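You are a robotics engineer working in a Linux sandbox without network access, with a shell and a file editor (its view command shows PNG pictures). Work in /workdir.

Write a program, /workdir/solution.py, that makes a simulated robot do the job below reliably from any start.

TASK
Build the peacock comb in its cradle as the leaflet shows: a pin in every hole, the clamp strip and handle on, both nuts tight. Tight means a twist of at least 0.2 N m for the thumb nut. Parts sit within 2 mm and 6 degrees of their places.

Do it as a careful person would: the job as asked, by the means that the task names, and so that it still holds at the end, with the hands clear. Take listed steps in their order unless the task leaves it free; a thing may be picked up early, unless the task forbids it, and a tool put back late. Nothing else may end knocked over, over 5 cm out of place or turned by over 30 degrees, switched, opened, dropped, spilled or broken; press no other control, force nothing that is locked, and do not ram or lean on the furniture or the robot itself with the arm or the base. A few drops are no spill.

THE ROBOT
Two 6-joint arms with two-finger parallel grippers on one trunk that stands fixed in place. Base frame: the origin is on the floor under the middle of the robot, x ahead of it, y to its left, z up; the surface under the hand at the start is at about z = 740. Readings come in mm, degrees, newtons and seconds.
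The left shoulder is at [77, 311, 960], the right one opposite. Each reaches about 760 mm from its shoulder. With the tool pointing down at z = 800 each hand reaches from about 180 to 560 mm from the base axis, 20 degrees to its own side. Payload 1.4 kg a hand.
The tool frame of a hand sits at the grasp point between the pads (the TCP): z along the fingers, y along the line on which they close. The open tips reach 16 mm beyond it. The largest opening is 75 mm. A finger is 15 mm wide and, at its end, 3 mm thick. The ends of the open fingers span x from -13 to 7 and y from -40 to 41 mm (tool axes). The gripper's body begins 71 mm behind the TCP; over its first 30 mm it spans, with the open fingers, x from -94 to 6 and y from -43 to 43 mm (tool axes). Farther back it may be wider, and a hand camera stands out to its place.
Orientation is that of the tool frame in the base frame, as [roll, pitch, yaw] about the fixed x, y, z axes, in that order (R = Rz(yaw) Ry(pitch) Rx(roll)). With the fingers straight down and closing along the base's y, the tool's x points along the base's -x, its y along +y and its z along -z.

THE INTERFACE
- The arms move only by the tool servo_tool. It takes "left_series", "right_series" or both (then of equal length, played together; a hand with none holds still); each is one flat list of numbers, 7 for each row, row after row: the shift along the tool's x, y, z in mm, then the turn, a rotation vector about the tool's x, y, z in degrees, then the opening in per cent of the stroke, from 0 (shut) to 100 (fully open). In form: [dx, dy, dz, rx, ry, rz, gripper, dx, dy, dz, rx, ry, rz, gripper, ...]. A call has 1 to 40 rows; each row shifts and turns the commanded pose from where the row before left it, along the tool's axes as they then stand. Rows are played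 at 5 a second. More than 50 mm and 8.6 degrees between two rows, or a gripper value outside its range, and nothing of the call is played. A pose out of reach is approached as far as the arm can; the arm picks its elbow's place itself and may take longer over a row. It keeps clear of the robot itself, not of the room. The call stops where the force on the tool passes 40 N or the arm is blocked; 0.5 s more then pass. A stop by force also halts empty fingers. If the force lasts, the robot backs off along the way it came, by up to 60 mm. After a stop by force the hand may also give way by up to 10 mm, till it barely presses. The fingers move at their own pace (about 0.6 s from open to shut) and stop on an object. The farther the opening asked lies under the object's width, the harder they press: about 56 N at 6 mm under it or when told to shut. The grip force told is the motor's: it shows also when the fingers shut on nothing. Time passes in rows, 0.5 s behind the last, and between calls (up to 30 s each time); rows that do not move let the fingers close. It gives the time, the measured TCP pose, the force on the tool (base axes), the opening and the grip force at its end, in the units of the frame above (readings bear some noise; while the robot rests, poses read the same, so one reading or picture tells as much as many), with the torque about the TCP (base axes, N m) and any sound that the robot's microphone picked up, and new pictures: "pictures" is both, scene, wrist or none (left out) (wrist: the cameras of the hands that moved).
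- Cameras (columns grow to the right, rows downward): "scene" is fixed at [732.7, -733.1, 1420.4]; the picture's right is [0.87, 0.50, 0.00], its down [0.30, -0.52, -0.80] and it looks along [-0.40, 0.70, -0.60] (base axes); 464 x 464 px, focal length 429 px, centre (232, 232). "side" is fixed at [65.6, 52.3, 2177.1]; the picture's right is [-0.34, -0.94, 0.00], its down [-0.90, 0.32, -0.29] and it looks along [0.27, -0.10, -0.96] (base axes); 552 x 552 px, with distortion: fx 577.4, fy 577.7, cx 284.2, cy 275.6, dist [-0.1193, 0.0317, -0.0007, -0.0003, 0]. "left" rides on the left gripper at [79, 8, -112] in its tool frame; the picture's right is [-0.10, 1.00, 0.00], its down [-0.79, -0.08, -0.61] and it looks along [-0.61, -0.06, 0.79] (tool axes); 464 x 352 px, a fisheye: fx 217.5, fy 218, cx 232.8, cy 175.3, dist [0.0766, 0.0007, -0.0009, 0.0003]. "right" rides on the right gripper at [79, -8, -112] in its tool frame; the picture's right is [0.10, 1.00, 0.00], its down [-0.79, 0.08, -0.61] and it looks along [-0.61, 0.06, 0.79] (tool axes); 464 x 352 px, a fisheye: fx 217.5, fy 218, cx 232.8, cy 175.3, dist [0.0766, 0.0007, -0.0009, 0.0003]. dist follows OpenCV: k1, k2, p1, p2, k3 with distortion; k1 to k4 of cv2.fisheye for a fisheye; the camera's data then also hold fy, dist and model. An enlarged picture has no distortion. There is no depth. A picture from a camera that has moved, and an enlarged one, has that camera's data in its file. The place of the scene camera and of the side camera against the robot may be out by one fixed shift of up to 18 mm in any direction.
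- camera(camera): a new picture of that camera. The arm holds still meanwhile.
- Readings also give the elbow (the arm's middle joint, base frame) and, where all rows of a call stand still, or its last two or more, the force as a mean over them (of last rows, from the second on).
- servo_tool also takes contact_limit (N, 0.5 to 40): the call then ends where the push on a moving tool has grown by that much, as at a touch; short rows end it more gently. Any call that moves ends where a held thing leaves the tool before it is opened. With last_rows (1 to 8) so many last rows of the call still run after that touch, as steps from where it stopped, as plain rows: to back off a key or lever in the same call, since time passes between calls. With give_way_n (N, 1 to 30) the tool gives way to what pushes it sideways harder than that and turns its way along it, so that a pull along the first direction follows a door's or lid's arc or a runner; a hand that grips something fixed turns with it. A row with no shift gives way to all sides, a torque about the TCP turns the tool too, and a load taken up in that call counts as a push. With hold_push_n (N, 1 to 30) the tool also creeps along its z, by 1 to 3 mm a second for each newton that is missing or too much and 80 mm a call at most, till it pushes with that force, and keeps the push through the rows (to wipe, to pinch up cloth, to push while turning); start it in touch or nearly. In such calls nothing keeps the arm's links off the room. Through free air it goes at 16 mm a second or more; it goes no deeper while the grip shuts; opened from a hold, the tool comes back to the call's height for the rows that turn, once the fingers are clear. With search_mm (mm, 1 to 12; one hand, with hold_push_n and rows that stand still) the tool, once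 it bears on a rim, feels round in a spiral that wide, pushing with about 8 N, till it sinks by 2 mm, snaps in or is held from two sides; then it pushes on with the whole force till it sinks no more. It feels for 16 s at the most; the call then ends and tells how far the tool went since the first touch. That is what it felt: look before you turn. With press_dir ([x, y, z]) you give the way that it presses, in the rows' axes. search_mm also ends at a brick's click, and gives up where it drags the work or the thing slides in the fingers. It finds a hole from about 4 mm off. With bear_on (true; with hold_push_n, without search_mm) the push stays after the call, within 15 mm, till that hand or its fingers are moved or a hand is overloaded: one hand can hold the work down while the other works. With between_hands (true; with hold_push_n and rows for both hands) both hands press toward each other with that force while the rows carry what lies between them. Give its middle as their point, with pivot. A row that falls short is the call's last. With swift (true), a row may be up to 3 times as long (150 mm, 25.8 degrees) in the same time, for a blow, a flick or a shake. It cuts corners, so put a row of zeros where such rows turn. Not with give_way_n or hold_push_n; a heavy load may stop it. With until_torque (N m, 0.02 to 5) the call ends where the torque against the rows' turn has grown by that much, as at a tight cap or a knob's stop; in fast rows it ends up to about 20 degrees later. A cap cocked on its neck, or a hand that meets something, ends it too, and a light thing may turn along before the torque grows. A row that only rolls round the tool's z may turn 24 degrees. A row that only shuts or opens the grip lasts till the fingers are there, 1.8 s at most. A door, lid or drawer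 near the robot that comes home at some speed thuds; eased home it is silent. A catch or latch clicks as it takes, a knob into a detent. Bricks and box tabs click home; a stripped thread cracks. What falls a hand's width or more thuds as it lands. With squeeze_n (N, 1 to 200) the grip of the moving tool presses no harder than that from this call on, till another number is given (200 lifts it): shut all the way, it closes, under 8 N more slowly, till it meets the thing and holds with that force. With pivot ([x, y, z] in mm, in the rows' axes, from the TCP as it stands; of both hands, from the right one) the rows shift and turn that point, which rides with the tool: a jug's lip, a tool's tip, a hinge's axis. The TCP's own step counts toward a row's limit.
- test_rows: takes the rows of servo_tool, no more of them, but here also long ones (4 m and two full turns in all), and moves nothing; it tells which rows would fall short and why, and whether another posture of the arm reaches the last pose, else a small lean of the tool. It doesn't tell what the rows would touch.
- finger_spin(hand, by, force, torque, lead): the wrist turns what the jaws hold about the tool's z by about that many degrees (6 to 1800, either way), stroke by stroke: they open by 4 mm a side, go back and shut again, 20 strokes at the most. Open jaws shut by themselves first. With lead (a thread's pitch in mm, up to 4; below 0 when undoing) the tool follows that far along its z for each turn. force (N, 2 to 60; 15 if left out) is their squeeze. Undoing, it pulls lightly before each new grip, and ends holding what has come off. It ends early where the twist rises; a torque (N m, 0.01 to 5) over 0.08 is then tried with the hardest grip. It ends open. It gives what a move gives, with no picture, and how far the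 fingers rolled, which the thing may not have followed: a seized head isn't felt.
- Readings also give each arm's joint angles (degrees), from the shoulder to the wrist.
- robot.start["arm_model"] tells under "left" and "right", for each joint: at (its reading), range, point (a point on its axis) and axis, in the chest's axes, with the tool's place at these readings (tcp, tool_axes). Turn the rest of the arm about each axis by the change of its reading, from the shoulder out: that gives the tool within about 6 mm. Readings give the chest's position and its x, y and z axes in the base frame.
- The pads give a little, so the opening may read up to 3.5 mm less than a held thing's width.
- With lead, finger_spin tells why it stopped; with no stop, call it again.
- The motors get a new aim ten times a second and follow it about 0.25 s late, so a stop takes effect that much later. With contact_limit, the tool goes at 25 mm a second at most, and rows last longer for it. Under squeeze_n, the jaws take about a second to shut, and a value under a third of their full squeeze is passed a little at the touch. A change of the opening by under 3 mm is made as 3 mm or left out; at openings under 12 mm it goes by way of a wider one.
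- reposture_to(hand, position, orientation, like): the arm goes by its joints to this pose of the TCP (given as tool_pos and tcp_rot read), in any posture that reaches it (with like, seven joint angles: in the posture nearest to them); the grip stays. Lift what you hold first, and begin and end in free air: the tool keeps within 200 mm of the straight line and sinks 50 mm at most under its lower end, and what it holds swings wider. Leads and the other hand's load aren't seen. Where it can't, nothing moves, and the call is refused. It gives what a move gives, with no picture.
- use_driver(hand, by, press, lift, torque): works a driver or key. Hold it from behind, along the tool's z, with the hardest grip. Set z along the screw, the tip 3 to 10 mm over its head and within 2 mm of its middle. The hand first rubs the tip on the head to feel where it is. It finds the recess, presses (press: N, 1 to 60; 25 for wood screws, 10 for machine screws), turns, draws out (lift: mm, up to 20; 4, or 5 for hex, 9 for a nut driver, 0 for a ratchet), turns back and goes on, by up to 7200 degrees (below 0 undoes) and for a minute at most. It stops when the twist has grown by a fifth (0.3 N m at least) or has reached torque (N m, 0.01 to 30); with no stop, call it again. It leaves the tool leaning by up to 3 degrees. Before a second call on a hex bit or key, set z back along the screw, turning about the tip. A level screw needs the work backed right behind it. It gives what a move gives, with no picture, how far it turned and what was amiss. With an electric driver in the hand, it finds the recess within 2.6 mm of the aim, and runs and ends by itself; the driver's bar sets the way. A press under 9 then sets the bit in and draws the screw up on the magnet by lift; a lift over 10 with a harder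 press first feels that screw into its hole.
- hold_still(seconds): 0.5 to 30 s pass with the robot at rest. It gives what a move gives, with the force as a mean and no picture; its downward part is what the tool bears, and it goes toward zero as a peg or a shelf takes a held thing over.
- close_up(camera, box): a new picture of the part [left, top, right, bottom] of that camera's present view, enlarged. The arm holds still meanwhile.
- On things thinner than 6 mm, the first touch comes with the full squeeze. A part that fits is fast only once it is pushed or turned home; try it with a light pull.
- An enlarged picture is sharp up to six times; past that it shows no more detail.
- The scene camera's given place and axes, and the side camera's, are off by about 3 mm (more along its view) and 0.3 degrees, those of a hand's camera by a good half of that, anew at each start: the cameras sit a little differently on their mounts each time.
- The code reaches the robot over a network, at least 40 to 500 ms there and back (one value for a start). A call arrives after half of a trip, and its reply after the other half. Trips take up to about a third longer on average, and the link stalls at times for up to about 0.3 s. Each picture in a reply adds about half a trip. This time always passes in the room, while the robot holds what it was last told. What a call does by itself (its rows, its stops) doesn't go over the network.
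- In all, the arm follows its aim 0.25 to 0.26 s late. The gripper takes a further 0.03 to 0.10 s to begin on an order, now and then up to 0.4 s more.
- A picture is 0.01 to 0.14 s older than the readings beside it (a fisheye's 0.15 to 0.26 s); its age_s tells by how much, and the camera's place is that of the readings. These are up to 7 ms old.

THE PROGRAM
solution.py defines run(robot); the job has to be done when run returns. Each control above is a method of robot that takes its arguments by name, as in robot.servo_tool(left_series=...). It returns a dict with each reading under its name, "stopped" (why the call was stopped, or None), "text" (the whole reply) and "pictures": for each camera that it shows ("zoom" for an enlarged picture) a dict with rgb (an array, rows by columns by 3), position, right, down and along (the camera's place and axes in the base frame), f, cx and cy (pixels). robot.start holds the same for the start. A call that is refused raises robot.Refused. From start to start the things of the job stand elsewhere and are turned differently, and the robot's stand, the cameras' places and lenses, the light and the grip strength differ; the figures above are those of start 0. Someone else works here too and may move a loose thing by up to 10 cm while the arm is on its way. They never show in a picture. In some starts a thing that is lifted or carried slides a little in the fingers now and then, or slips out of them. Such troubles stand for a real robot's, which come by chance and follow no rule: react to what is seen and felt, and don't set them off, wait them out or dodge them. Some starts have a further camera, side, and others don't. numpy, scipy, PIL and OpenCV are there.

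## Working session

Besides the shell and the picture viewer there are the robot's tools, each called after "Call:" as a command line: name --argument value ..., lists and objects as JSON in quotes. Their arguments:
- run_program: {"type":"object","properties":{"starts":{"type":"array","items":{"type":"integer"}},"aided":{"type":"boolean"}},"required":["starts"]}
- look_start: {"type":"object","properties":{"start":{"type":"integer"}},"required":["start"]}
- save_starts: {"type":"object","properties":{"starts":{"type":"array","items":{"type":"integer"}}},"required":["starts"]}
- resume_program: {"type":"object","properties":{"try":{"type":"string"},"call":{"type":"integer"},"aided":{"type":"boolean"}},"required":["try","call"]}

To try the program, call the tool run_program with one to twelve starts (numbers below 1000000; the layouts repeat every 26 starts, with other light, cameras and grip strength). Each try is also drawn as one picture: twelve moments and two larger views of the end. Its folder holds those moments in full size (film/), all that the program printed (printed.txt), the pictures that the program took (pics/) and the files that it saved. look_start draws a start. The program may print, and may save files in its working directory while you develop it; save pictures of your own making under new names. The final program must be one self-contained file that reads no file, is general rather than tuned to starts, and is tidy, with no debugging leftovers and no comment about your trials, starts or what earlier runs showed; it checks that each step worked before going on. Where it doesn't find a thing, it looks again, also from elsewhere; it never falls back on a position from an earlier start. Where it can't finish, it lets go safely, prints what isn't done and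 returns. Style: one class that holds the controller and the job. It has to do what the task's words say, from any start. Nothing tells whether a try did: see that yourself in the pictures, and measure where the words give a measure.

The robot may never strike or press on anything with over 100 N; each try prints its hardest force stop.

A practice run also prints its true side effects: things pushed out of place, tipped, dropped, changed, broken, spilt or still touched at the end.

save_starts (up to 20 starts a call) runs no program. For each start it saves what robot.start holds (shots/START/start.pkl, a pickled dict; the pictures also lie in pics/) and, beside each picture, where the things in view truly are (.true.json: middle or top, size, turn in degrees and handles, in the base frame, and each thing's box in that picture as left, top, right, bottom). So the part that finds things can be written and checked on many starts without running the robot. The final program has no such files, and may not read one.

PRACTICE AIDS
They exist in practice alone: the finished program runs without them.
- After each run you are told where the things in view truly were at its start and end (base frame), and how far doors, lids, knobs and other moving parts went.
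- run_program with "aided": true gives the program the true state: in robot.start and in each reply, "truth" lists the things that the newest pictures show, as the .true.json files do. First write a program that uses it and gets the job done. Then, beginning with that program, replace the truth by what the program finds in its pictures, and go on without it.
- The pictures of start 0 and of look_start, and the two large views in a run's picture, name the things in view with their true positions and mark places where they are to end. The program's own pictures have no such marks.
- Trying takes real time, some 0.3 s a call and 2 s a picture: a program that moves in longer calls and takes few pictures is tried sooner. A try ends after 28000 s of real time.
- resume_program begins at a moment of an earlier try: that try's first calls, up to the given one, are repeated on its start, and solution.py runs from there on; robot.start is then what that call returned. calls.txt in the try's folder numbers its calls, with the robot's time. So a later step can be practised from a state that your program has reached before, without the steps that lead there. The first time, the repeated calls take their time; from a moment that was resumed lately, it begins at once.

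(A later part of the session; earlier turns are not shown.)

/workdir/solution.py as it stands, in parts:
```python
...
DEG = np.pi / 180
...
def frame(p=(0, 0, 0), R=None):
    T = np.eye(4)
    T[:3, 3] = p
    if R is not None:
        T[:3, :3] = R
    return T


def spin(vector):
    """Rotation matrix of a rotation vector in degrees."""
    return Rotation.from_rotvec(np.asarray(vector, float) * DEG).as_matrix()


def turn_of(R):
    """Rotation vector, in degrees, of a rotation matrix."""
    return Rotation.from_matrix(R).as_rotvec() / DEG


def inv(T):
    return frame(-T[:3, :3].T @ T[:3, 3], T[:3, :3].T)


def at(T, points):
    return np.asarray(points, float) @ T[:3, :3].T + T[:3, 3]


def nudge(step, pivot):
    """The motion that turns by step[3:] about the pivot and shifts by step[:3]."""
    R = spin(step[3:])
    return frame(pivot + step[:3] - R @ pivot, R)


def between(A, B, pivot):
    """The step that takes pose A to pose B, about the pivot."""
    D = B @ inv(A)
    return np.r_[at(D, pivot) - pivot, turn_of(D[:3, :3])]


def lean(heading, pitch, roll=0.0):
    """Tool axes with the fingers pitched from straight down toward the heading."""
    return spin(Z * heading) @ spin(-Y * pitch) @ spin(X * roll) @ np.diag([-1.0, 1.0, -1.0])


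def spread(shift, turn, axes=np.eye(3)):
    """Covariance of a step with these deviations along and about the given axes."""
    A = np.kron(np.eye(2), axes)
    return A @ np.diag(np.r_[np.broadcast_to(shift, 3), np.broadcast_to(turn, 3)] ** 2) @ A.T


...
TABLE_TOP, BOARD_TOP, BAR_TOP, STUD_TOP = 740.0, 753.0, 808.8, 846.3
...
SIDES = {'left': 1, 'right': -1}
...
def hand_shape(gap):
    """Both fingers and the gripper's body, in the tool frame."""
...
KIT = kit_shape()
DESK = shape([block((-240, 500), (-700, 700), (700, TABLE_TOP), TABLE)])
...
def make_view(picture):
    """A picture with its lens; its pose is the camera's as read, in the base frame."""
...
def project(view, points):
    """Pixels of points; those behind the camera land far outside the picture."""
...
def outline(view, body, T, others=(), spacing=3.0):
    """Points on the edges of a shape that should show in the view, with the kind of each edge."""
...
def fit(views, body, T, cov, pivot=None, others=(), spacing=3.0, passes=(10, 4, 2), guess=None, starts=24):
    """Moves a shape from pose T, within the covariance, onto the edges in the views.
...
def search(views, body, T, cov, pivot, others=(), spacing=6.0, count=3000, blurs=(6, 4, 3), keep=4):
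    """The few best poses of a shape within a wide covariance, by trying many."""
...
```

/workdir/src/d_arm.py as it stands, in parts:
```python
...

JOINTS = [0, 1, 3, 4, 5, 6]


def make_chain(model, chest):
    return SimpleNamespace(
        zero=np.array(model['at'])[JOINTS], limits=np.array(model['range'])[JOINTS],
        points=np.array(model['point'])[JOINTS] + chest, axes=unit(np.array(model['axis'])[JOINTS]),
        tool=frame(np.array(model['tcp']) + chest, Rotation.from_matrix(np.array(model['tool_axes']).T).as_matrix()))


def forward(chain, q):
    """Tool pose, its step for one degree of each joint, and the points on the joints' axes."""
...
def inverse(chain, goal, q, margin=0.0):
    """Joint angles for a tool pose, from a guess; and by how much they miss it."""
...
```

```bash
cd /workdir && cat >> src/d_arm.py <<'EOF'
EOF
python3 - <<'EOF'
s=open('/workdir/src/d_arm.py').read().rstrip()+'''


def torques(chain, q):
    """Roughly what gravity puts on each joint, in N m."""
    T, J, points = forward(chain, q)
    places = [points[0], points[1:3].mean(0), points[2:4].mean(0), points[4], points[5], at(T, (-44, 0, -90))]
    weights = np.outer([0, 1.2, 1.3, 0.45, 0.4, 0.7], -9.81e-3 * Z)
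    return np.array([np.cross(places[j:] - points[j], weights[j:]).sum(0) @ J[3:, j] for j in range(6)])


# What the readings miss is learnt as seven blocks of six numbers: the joints' zero errors, their sag,
# their play and their scale errors, then a step of the base, one of the tool and a passing rest.
ERROR_START = np.r_[np.zeros(12), -0.16, 0, 0, 0, -0.12, 0, np.zeros(24)]
PASSING = np.array([0.5, 0.5, 0.5, 0.12, 0.12, 0.12])
ERROR_SPREAD = np.r_[[2.5] * 6, 0.1, 0.15, 0.15, 0.6, 0.6, 0.6, [0.08] * 6, [0.4] * 6,
                     9, 9, 3, 0.3, 0.3, 0.8, 2, 2, 2, 0.3, 0.3, 0.3, PASSING]
MID_POSTURE = np.array([0, 40, 85, 40, 90, 0])
PLAY = 0.3

# The lag of a joint behind its command: a bias, its growth with load, the friction band, and a
# passing part for either direction.
DRAG_START = np.array([[0, 0, band, 0, 0] for band in (0.25, 0.95, 0.5, 0.55, 0.45, 0.45)], float)
DRAG_SPREAD = np.array([0.2, 0.03, 0.15, 0.12, 0.12])
SCATTER = np.array([0.07, 0.15, 0.17, 0.22, 0.15, 0.13])
LEAST_STEP = np.array([0.06, 0.2, 0.2, 0.35, 0.25, 0.25])


def true_pose(hand, q, slack):
    """The tool's pose in the kit frame at these readings, and its slopes by joints and by errors."""
    zero, sag, play, scale, base, mount, rest = hand.error.reshape(7, 6)
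    load, swing = torques(hand.chain, q), (q - MID_POSTURE) / 50
    T, J, _ = forward(hand.chain, q + zero + sag * load + play * slack + scale * swing)
    B = nudge(base, BAR_TOP * Z) @ hand.to_kit
    T = B @ T @ nudge(mount, np.zeros(3))
    J = np.kron(np.eye(2), B[:3, :3]) @ J
    lever = np.eye(6)
    lever[:3, 3:] = np.cross(np.eye(3), T[:3, 3] - BAR_TOP * Z).T * DEG
    slopes = np.c_[J, J * load, J * slack, J * swing, lever, np.kron(np.eye(2), T[:3, :3]), np.eye(6)]
    return nudge(rest, T[:3, 3]) @ T, J, slopes


def drag_terms(chain, q, sense):
    return np.c_[np.ones(6), torques(chain, q), sense, sense > 0, sense < 0]


'''
open('/workdir/src/d_arm.py','w').write(s)
EOF
cat > src/e_ctrl.py <<'EOF'
# ---------------------------------------------------------------- the controller and the job

class Unfinished(Exception):
    """A step that could not be done."""


class CombBuilder:

    def __init__(self, robot):
        self.robot = robot
        self.reply = robot.start
        self.things = []
        chest = np.array(robot.start['chest position'], float)
        self.hands = []
        for name, side in SIDES.items():
            chain = make_chain(robot.start['arm_model'][name], chest)
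            read = read_pose(robot.start, name)
            self.hands.append(SimpleNamespace(
                name=name, side=side, chain=chain, q=chain.zero, slack=np.zeros(6), aim=read, gap=STROKE,
                opening=100.0, to_kit=np.eye(4), load=None, picture=None, view=None,
                eye=inv(read) @ make_view(robot.start['pictures'][name]).pose,
                error=ERROR_START.copy(), error_cov=np.diag(ERROR_SPREAD ** 2),
                drag=DRAG_START.copy(), drag_cov=np.tile(np.diag(DRAG_SPREAD ** 2), (6, 1, 1))))
        self.take_readings(robot.start)

    # ------------------------------------------------------------ readings

    def take_readings(self, reply):
        self.reply = reply
        for hand in self.hands:
            q = np.array(reply[hand.name + '_joint angles'], float)[JOINTS]
            T, J, _ = forward(hand.chain, q)
            weight = 1 / np.array([0.08, 0.08, 0.08, 0.04, 0.04, 0.04])
            miss = between(T, read_pose(reply, hand.name), T[:3, 3])
            q += np.linalg.lstsq(np.r_[J * weight[:, None], np.eye(6) / 0.03], np.r_[miss * weight, np.zeros(6)], rcond=None)[0]
            self.follow(hand, q)
            hand.gap = reply[hand.name + '_finger_gap']

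    def follow(self, hand, q):
        """Notes a change of the joints: it takes up their play, and what was learnt in passing fades."""
        hand.slack = np.clip(hand.slack + (q - hand.q) / (PLAY / 2), -1, 1)
        travel = np.abs(q - hand.q)
        keep = np.r_[np.ones(36), np.full(6, np.exp(-np.linalg.norm(travel) / 30))]
        hand.error = hand.error * keep
        hand.error_cov = hand.error_cov * np.outer(keep, keep) + np.diag((1 - keep ** 2) * ERROR_SPREAD ** 2)
        keep = np.r_[1, 1, 1, np.full(2, np.exp(-np.linalg.norm(travel) / 15))]
        hand.drag = hand.drag * keep
        hand.drag_cov = hand.drag_cov * np.outer(keep, keep) + np.diag((1 - keep ** 2) * DRAG_SPREAD ** 2)
        hand.q = q

    def pose(self, hand):
        return true_pose(hand, hand.q, hand.slack)[0]

    # ------------------------------------------------------------ moving

    def posture(self, hand, goal, q=None, margin=2.0):
        """Readings at which the tool truly stands at the goal, and by how much they miss it."""
        q = hand.q if q is None else q
        for _ in range(3):
            T = true_pose(hand, q, hand.slack)[0]
            q, miss = inverse(hand.chain, forward(hand.chain, q)[0] @ inv(T) @ goal, q, margin)
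        return q, miss

    def line(self, hand, goal, step=15.0, start=None):
        """Postures along the straight way to the goal."""
        q = hand.q if start is None else start
        T = true_pose(hand, q, hand.slack)[0]
        way = between(T, goal, T[:3, 3])
        count = int(max(np.linalg.norm(way[:3]) / step, np.linalg.norm(way[3:]) / 5)) + 1
        path = []
        for share in np.arange(1, count + 1) / count:
            q = self.posture(hand, nudge(way * share, T[:3, 3]) @ T, q)[0]
            path.append(q)
        return path

    def swing(self, hand, goal, start=None):
        """Postures on the joints' own way to the goal."""
        start = hand.q if start is None else start
        end = self.posture(hand, goal, start)[0]
        count = int(np.abs(end - start).max() / 3.5) + 1
        return [start + (end - start) * (1 - np.cos(np.pi * s)) / 2 for s in np.arange(1, count + 3) / (count + 2)]

    def play(self, hand, path=(), gap=None, picture=False, free=True):
        """Takes the joints along a path, leading each by its friction and play."""
        if gap is not None:
            hand.opening = float(np.clip(100 * gap / STROKE, 0, 100))
        path = np.array([hand.q, *path])
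        steps = np.diff(path, axis=0)
        senses = np.sign(steps) * (np.abs(steps).sum(0) > 0.7 * LEAST_STEP)
        stages = [(path[0], 0.8 * senses[0])] if len(steps) else []
        aims = []
        for q, sense in stages + list(zip(path[1:], senses)):
            lead = (drag_terms(hand.chain, q, sense) * hand.drag).sum(1)
            lead += hand.error[12:18] * (hand.slack - np.sign(sense)) * (sense != 0)
            command = np.clip(q + lead, *hand.chain.limits.T)
            aims.append(forward(hand.chain, command)[0])
        start = hand.q
        for q in path[1:-1]:
            self.follow(hand, q)
        if self.send(hand, aims, picture) and free and len(steps):
            self.learn_drag(hand, command, senses[-1] * (np.abs(path[-1] - start) > 0.7 * LEAST_STEP))

    def send(self, hand, aims, picture):
        """Plays a series of commanded poses; tells whether all of it ran."""
        rows = []
        for aim in aims:
            step = inv(hand.aim) @ aim
            count = int(max(np.linalg.norm(step[:3, 3]) / 45, np.linalg.norm(turn_of(step[:3, :3])) / 8)) + 1
            part = spin(turn_of(step[:3, :3]) / count)
            for k in range(count):
                rows.append([*(step[:3, 3] @ np.linalg.matrix_power(part, k) / count), *turn_of(part), hand.opening])
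            hand.aim = aim
        rows.append([0, 0, 0, 0, 0, 0, hand.opening])
        hand.view = hand.picture = None
        while rows:
            series, rows = rows[:40], rows[40:]
            reply = self.robot.servo_tool(**{hand.name + '_series': [float(v) for row in series for v in row]},
                                          pictures='wrist' if picture and not rows else 'none')
            if reply['stopped'] or not rows:
                break
        self.take_readings(reply)
        hand.picture = reply.get('pictures', {}).get(hand.name)
        if reply['stopped']:
            hand.aim = read_pose(reply, hand.name)
        return not reply['stopped']

    def learn_drag(self, hand, command, sense):
        terms = drag_terms(hand.chain, hand.q, sense)
        for j in np.flatnonzero(sense):
            gain = hand.drag_cov[j] @ terms[j]
            variance = terms[j] @ gain + SCATTER[j] ** 2
            surprise = np.clip(command[j] - hand.q[j] - terms[j] @ hand.drag[j], -0.6, 0.6)
            hand.drag[j] += gain * surprise / variance
            hand.drag_cov[j] -= np.outer(gain, gain) / variance

    def trim(self, hand, goal, weigh, tries=8):
        """Brings the tool to the goal with the fewest joints, till the weighed miss is under 1."""
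        choices = (np.arange(1, 64)[:, None] >> np.arange(6)) & 1
        for _ in range(tries):
            T, J, _ = true_pose(hand, hand.q, hand.slack)
            miss, slopes = weigh @ between(T, goal, T[:3, 3]), weigh @ J
            if np.linalg.norm(miss) < 1:
                return True
            best = (np.inf, None)
            for chosen in choices:
                A = slopes * chosen
                step = np.linalg.solve(A.T @ A + 0.02 * np.eye(6), A.T @ miss)
                step = np.sign(step) * np.maximum(np.abs(step), LEAST_STEP) * chosen
                cost = np.sum((miss - slopes @ step) ** 2) + np.sum((A * SCATTER) ** 2)
                best = min(best, (cost, tuple(step)))
            step = np.array(best[1])
            count = int(np.abs(step).max() / 1.0) + 1
            self.play(hand, [hand.q + step * (k + 1) / count for k in range(count)])
        T = self.pose(hand)
        return np.linalg.norm(weigh @ between(T, goal, T[:3, 3])) < 1

    # ------------------------------------------------------------ looking

    def scenery(self, *left_out):
        """Shapes and poses of all that is known to lie about."""
        return [(DESK, np.eye(4))] + [(t.body, t.pose) for t in self.things if t.pose is not None and not any(t is o for o in left_out)]

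    def hand_view(self, hand, picture, T):
        view = make_view(picture)
        view.pose = T @ hand.eye
        view.hidden = [(hand_shape(hand.gap), T)]
        return view

    def look(self, hand):
        """A picture from the hand, placed by the kit's edges in it; this also corrects the hand's pose."""
        if hand.view is None:
            picture = hand.picture or self.robot.camera(camera=hand.name)['pictures'][hand.name]
            T, _, slopes = true_pose(hand, hand.q, hand.slack)
            view = self.hand_view(hand, picture, T)
            cov = slopes @ hand.error_cov @ slopes.T + spread(0.2, 0.04)
            pivot, others = T[:3, 3], self.scenery()
            seen = fit([view], KIT, np.eye(4), cov, pivot, others)
            if seen.found < 0.35 or np.trace(cov[:3, :3]) > 30:
                wide = cov + spread(3, 1)
                for guess in search([view], KIT, np.eye(4), wide, pivot, others, keep=2):
                    other = fit([view], KIT, np.eye(4), cov, pivot, others, guess=guess)
                    seen = other if other.support > seen.support else seen
            view.sure = seen.found > 0.3 and seen.count > 100
            if view.sure:
                gain = hand.error_cov @ slopes.T @ np.linalg.inv(cov)
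                hand.error = hand.error + gain @ between(T, inv(seen.pose) @ T, pivot)
                hand.error_cov = hand.error_cov - gain @ (cov - seen.cov) @ gain.T
                view.pose = inv(seen.pose) @ view.pose
                view.hidden = [(view.hidden[0][0], inv(seen.pose) @ T)]
            view.seen = seen
            hand.view = view
        return hand.view

    def zoom(self, hand, points, margin=8):
        """An enlarged picture round these points."""
        view = self.look(hand)
        pixels = project(view, np.asarray(points, float))
        half = np.clip(np.ptp(pixels, axis=0).max() / 2 + margin, 39, 170)
        middle = np.clip((pixels.min(0) + pixels.max(0)) / 2, half, view.size - half)
        box = [int(round(v)) for v in (*(middle - half), *(middle + half))]
        return self.hand_view(hand, self.robot.close_up(camera=hand.name, box=box)['pictures']['zoom'], view.pose @ inv(hand.eye))

    def find_kit(self):
        T, middle = frame((480, 0, 0)), 780 * Z
        view = make_view(self.robot.start['pictures']['scene'])
        T = search([view], KIT, T, spread((60, 90, 4), (0.2, 0.2, 10)), at(T, middle), [(DESK, T)], count=12000, blurs=(8, 5, 3))[0]
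        seen = fit([view], KIT, T, spread(8, (0.3, 0.3, 1)), at(T, middle), [(DESK, T)])
        place = frame(at(seen.pose, middle) * (1, 1, 0), spin(turn_of(seen.pose[:3, :3]) * Z))
        for hand in self.hands:
            hand.to_kit = inv(place)

    def heading(self, hand, point):
        """The direction from the shoulder to a point."""
        x, y, _ = np.asarray(point) - at(hand.to_kit, hand.chain.points[0])
        return np.arctan2(y, x) / DEG

EOF
python3 - <<'EOF'
s=open('/workdir/src/d_arm.py').read()
s=s.replace("JOINTS = [0, 1, 3, 4, 5, 6]\n","""JOINTS = [0, 1, 3, 4, 5, 6]
STROKE = 75.0


def read_pose(reply, name):
    return frame(reply[name + '_tool_pos'], Rotation.from_euler('xyz', reply[name + '_tcp_rot'], degrees=True).as_matrix())
""")
open('/workdir/src/d_arm.py','w').write(s)
EOF
mkdir -p exp && cat > dev_hooks.py <<'EOF'


# ================= dev hooks
import pickle,time,traceback
np.set_printoptions(precision=2,suppress=True,linewidth=220)
_LOG=open('dev.txt','w');_DATA=[]
def log(*a): print(*a,file=_LOG,flush=True)
def _draw(view,things,others=(),s=2,sp=3.0):
    im=cv2.resize(view.rgb.astype(np.uint8),None,fx=s,fy=s,interpolation=cv2.INTER_CUBIC)
    for i,(b,T) in enumerate(things):
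        l=outline(view,b,T,[*others,*[t for j,t in enumerate(things) if j!=i],*getattr(view,'hidden',())],sp)
        for u,sg in zip(project(view,l.points),l.sign):
            cv2.circle(im,tuple(int(round(x)) for x in ((u+.5)*s-.5)*4),3,(0,255,0) if sg else (0,255,255),-1,cv2.LINE_AA,2)
    return im
_N=[0]
def snap(tag,view,things,s=1.5):
    _N[0]+=1;cv2.imwrite('v%03d_%s.jpg'%(_N[0],tag),_draw(view,things,s=s,sp=5.0)[:,:,::-1]);log('   snap',_N[0],tag)
class _Counter:
    def __init__(s,r): s._r=r;s.n=0
    def __getattr__(s,k):
        v=getattr(s._r,k)
        if k in('start','Refused') or not callable(v): return v
        def f(*a,**kw):
            s.n+=1;r=v(*a,**kw)
            extra=[l for l in r.get('text','').split('\n') if l and not l.startswith(('time_s','left_','right_','chest','left joints','right joints'))]
            if r.get('stopped') or (extra and k not in('camera','close_up')): log('  !! call',s.n,k,r.get('stopped'),extra)
            return r
        return f
_play=CombBuilder.play
def _p(self,hand,path=(),*a,**k):
    q0=hand.q;T0=self.pose(hand);want=true_pose(hand,path[-1],hand.slack)[0] if len(path) else T0
    r=_play(self,hand,path,*a,**k);T=self.pose(hand);n=hand.name
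    log('#%d'%self.robot.n,n[0],'t%.0f'%self.reply['time_s'],'rows',len(path),'at',T[:3,3].round(1),'err',between(want,T,want[:3,3]).round(1),'dq',(path[-1]-q0).round(1) if len(path) else '','F',self.reply[n+'_ft_force'],self.reply[n+'_moment'],'gap',hand.gap,self.reply[n+'_grasp_force'])
    _DATA.append(dict(kind='play',h=n,q0=q0,path=np.array(path),q=hand.q,cmd=inverse(hand.chain,hand.aim,hand.q)[0],free=k.get('free',True),tau=torques(hand.chain,hand.q),drag=hand.drag.copy(),n=self.robot.n))
    return r
CombBuilder.play=_p
_look=CombBuilder.look
def _l(self,hand,*a,**k):
    new=hand.view is None;T0=self.pose(hand);v=_look(self,hand,*a,**k)
    if new:
        log('   look#%d'%self.robot.n,hand.name[0],'corr',between(T0,v.pose@inv(hand.eye),T0[:3,3]),'found %.2f n %d'%(v.seen.found,v.seen.count),'sd',np.sqrt(np.diag(v.seen.cov)),'' if v.sure else 'UNSURE')
        _DATA.append(dict(kind='look',h=hand.name,q=hand.q,slack=hand.slack,cam=v.pose,eye=hand.eye,cov=v.seen.cov,found=v.seen.found,n=self.robot.n,gap=hand.gap,error=hand.error.copy(),to_kit=hand.to_kit,chain=hand.chain))
    return v
CombBuilder.look=_l
_run=run
def run(robot):
    try: _run(_Counter(robot))
    except Exception: log(traceback.format_exc());print(traceback.format_exc()[-800:])
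    pickle.dump(_DATA,open('log.pkl','wb'))
EOF
cat > mk.sh <<'EOF'
#!/bin/bash
# mk.sh [experiment file]: builds solution.py with dev hooks; mk.sh final: without
cd /workdir
if [ "$1" = final ]; then cat src/*.py > solution.py; else cat src/*.py $1 dev_hooks.py > solution.py; fi
python3 -m py_compile solution.py && wc -l solution.py
EOF
chmod +x mk.sh
cat > exp/e1.py <<'EOF'

def run(robot):
    b=CombBuilder(robot);b.find_kit();rnd=np.random.default_rng(1)
    for hand in b.hands:
        b.play(hand,b.swing(hand,inv(np.eye(4))@hand.to_kit@frame((265,457*hand.side,1010),lean(0,0))))
    for hand in b.hands:
        s=hand.side
        for p,pitch in (((-130,120*s,940),15),((-150,30*s,870),5)):
            b.play(hand,b.swing(hand,frame(p,lean(b.heading(hand,p),pitch))),picture=True);v=b.look(hand);snap('s',v,[(KIT,np.eye(4))])
        for gap in (75,30,0):
            b.play(hand,gap=gap);b.play(hand,picture=True);T=b.pose(hand)
            for y in ((1,-1) if gap>50 else (0,)):
                z=b.zoom(hand,at(T,[(7,y*gap/2,0),(-15,y*gap/2,0),(7,y*gap/2,16),(7,gap/2*(y or 1),-10),(7,gap/2*(y or -1),-10)]))
                _DATA.append(dict(kind='finger',h=hand.name,gap=hand.gap,view=z,T=z.pose@inv(hand.eye)))
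        for k in range(10):
            p=np.array([0,(60 if k%2 else 260)*s,900])+rnd.normal(size=3)*(8,25,5)
            G=frame(p,lean(b.heading(hand,p),33))
            b.play(hand,b.swing(hand,frame(Z*15)@G),gap=30,picture=True);b.look(hand)
            b.play(hand,b.line(hand,G,5),picture=True);b.look(hand)
            for i in range(2):
                G=frame(rnd.normal(size=3)*2)@G
                log('trim',b.trim(hand,G,np.diag(1/np.array([.7,.7,1.5,2,2,3]))))
            b.look(hand);log('final',between(G,b.pose(hand),G[:3,3]))
        b.play(hand,b.swing(hand,hand.to_kit@frame((265,457*hand.side,1010),lean(0,0))))
        log(hand.error.reshape(7,6));log(hand.drag)
EOF
./mk.sh exp/e1.py
```

```text
767 solution.py
```

Call:
run_program --starts '[0,5,9,2]'

```text
start 0: the program ran to its end; ended at 398 s after 241 calls; force stops 0; side effects: none; picture: runs/008_start0/film.png
truly, at the start (base frame, mm): comb pin middle [531.0, 180.0, 788.0], turned -90.0 degrees; comb pin middle [531.0, 222.0, 788.0], turned -90.0 degrees; comb pin middle [531.0, 264.0, 788.0], turned -90.0 degrees; comb pin middle [531.0, 306.0, 788.0], turned -90.0 degrees; comb pin middle [531.0, -220.0, 788.0], turned -90.0 degrees; comb pin middle [531.0, -262.0, 788.0], turned -90.0 degrees; comb pin middle [531.0, -304.0, 788.0], turned -90.0 degrees; comb pin middle [531.0, -346.0, 788.0], turned -90.0 degrees; clamp strip middle [406.0, 180.0, 765.0], turned -90.0 degrees; comb handle middle [406.0, -220.0, 775.0], turned -90.0 degrees; thumb nut middle [428.0, -66.0, 760.0], turned 125.0 degrees; thumb nut middle [456.0, -192.0, 760.0], turned -65.0 degrees
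truly, at the end (base frame, mm): comb pin middle [531.0, 180.0, 788.0], turned -90.0 degrees; comb pin middle [531.0, 222.0, 788.0], turned -90.0 degrees; comb pin middle [531.0, 264.0, 788.0], turned -90.0 degrees; comb pin middle [531.0, 306.0, 788.0], turned -90.0 degrees; comb pin middle [531.0, -220.0, 788.0], turned -90.0 degrees; comb pin middle [531.0, -262.0, 788.0], turned -90.0 degrees; comb pin middle [531.0, -304.0, 788.0], turned -90.0 degrees; comb pin middle [531.0, -346.0, 788.0], turned -90.0 degrees; clamp strip middle [406.0, 180.0, 765.0], turned -90.0 degrees; comb handle middle [406.0, -220.0, 775.0], turned -90.0 degrees; thumb nut middle [428.0, -66.0, 760.0], turned 125.0 degrees; thumb nut middle [456.0, -192.0, 760.0], turned -65.0 degrees

start 5: the program ran to its end; ended at 435 s after 255 calls; force stops 0; side effects: none; picture: runs/008_start5/film.png
truly, at the start (base frame, mm): comb pin middle [531.0, 130.0, 788.0], turned -90.0 degrees; comb pin middle [531.0, 172.0, 788.0], turned -90.0 degrees; comb pin middle [531.0, 214.0, 788.0], turned -90.0 degrees; comb pin middle [531.0, 256.0, 788.0], turned -90.0 degrees; comb pin middle [531.0, -270.0, 788.0], turned -90.0 degrees; comb pin middle [531.0, -312.0, 788.0], turned -90.0 degrees; comb pin middle [531.0, -354.0, 788.0], turned -90.0 degrees; comb pin middle [531.0, -396.0, 788.0], turned -90.0 degrees; clamp strip middle [406.0, 130.0, 765.0], turned -90.0 degrees; comb handle middle [336.0, -291.0, 770.0], turned -109.0 degrees; thumb nut middle [315.0, 63.0, 753.0], turned 90.0 degrees; thumb nut middle [469.0, 118.0, 760.0], turned -108.0 degrees; comb bar middle [511.0, -70.0, 821.0], turned -90.0 degrees; kit board middle [481.0, -70.0, 773.0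], turned -90.0 degrees
truly, at the end (base frame, mm): comb pin middle [531.0, 130.0, 788.0], turned -90.0 degrees; comb pin middle [531.0, 172.0, 788.0], turned -90.0 degrees; comb pin middle [531.0, 214.0, 788.0], turned -90.0 degrees; comb pin middle [531.0, 256.0, 788.0], turned -90.0 degrees; comb pin middle [531.0, -270.0, 788.0], turned -90.0 degrees; comb pin middle [531.0, -312.0, 788.0], turned -90.0 degrees; comb pin middle [531.0, -354.0, 788.0], turned -90.0 degrees; comb pin middle [531.0, -396.0, 788.0], turned -90.0 degrees; clamp strip middle [406.0, 130.0, 765.0], turned -90.0 degrees; comb handle middle [336.0, -291.0, 770.0], turned -109.0 degrees; thumb nut middle [315.0, 63.0, 753.0], turned 90.0 degrees; thumb nut middle [469.0, 118.0, 760.0], turned -108.0 degrees

start 9: the program ran to its end; ended at 315 s after 226 calls; force stops 0; side effects: none; picture: runs/008_start9/film.png
truly, at the start (base frame, mm): comb pin middle [531.0, 280.0, 788.0], turned -90.0 degrees; comb pin middle [531.0, 322.0, 788.0], turned -90.0 degrees; comb pin middle [531.0, 364.0, 788.0], turned -90.0 degrees; comb pin middle [531.0, 406.0, 788.0], turned -90.0 degrees; comb pin middle [531.0, -120.0, 788.0], turned -90.0 degrees; comb pin middle [531.0, -162.0, 788.0], turned -90.0 degrees; comb pin middle [531.0, -204.0, 788.0], turned -90.0 degrees; comb pin middle [531.0, -246.0, 788.0], turned -90.0 degrees; clamp strip middle [406.0, 280.0, 765.0], turned -90.0 degrees; comb handle middle [445.0, -235.0, 775.0], turned -87.0 degrees; thumb nut middle [336.0, 314.0, 760.0], turned -117.0 degrees; thumb nut middle [317.0, 79.0, 747.0], turned -85.0 degrees; comb bar middle [511.0, 80.0, 821.0], turned -90.0 degrees; kit board middle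 [481.0, 80.0, 773.0], turned -90.0 degrees
truly, at the end (base frame, mm): comb pin middle [531.0, 280.0, 788.0], turned -90.0 degrees; comb pin middle [531.0, 322.0, 788.0], turned -90.0 degrees; comb pin middle [531.0, 364.0, 788.0], turned -90.0 degrees; comb pin middle [531.0, 406.0, 788.0], turned -90.0 degrees; comb pin middle [531.0, -120.0, 788.0], turned -90.0 degrees; comb pin middle [531.0, -162.0, 788.0], turned -90.0 degrees; comb pin middle [531.0, -204.0, 788.0], turned -90.0 degrees; comb pin middle [531.0, -246.0, 788.0], turned -90.0 degrees; clamp strip middle [406.0, 280.0, 765.0], turned -90.0 degrees; comb handle middle [445.0, -235.0, 775.0], turned -87.0 degrees; thumb nut middle [336.0, 314.0, 760.0], turned -117.0 degrees; thumb nut middle [317.0, 79.0, 747.0], turned -85.0 degrees

start 2: the program ran to its end; ended at 400 s after 273 calls; force stops 0; side effects: none; picture: runs/008_start2/film.png
truly, at the start (base frame, mm): comb pin middle [531.0, 230.0, 788.0], turned -90.0 degrees; comb pin middle [531.0, 272.0, 788.0], turned -90.0 degrees; comb pin middle [531.0, 314.0, 788.0], turned -90.0 degrees; comb pin middle [531.0, 356.0, 788.0], turned -90.0 degrees; comb pin middle [531.0, -170.0, 788.0], turned -90.0 degrees; comb pin middle [531.0, -212.0, 788.0], turned -90.0 degrees; comb pin middle [531.0, -254.0, 788.0], turned -90.0 degrees; comb pin middle [531.0, -296.0, 788.0], turned -90.0 degrees; clamp strip middle [406.0, 230.0, 765.0], turned -90.0 degrees; comb handle middle [436.0, -205.0, 775.0], turned 78.0 degrees; thumb nut middle [462.0, -25.0, 760.0], turned 166.0 degrees; thumb nut middle [360.0, -117.0, 760.0], turned -99.0 degrees; comb bar middle [511.0, 30.0, 821.0], turned -90.0 degrees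; kit board middle [481.0, 30.0, 773.0], turned -90.0 degrees
truly, at the end (base frame, mm): comb pin middle [531.0, 230.0, 788.0], turned -90.0 degrees; comb pin middle [531.0, 272.0, 788.0], turned -90.0 degrees; comb pin middle [531.0, 314.0, 788.0], turned -90.0 degrees; comb pin middle [531.0, 356.0, 788.0], turned -90.0 degrees; comb pin middle [531.0, -170.0, 788.0], turned -90.0 degrees; comb pin middle [531.0, -212.0, 788.0], turned -90.0 degrees; comb pin middle [531.0, -254.0, 788.0], turned -90.0 degrees; comb pin middle [531.0, -296.0, 788.0], turned -90.0 degrees; clamp strip middle [406.0, 230.0, 765.0], turned -90.0 degrees; comb handle middle [436.0, -205.0, 775.0], turned 78.0 degrees; thumb nut middle [462.0, -25.0, 760.0], turned 166.0 degrees; thumb nut middle [360.0, -117.0, 760.0], turned -99.0 degrees
```

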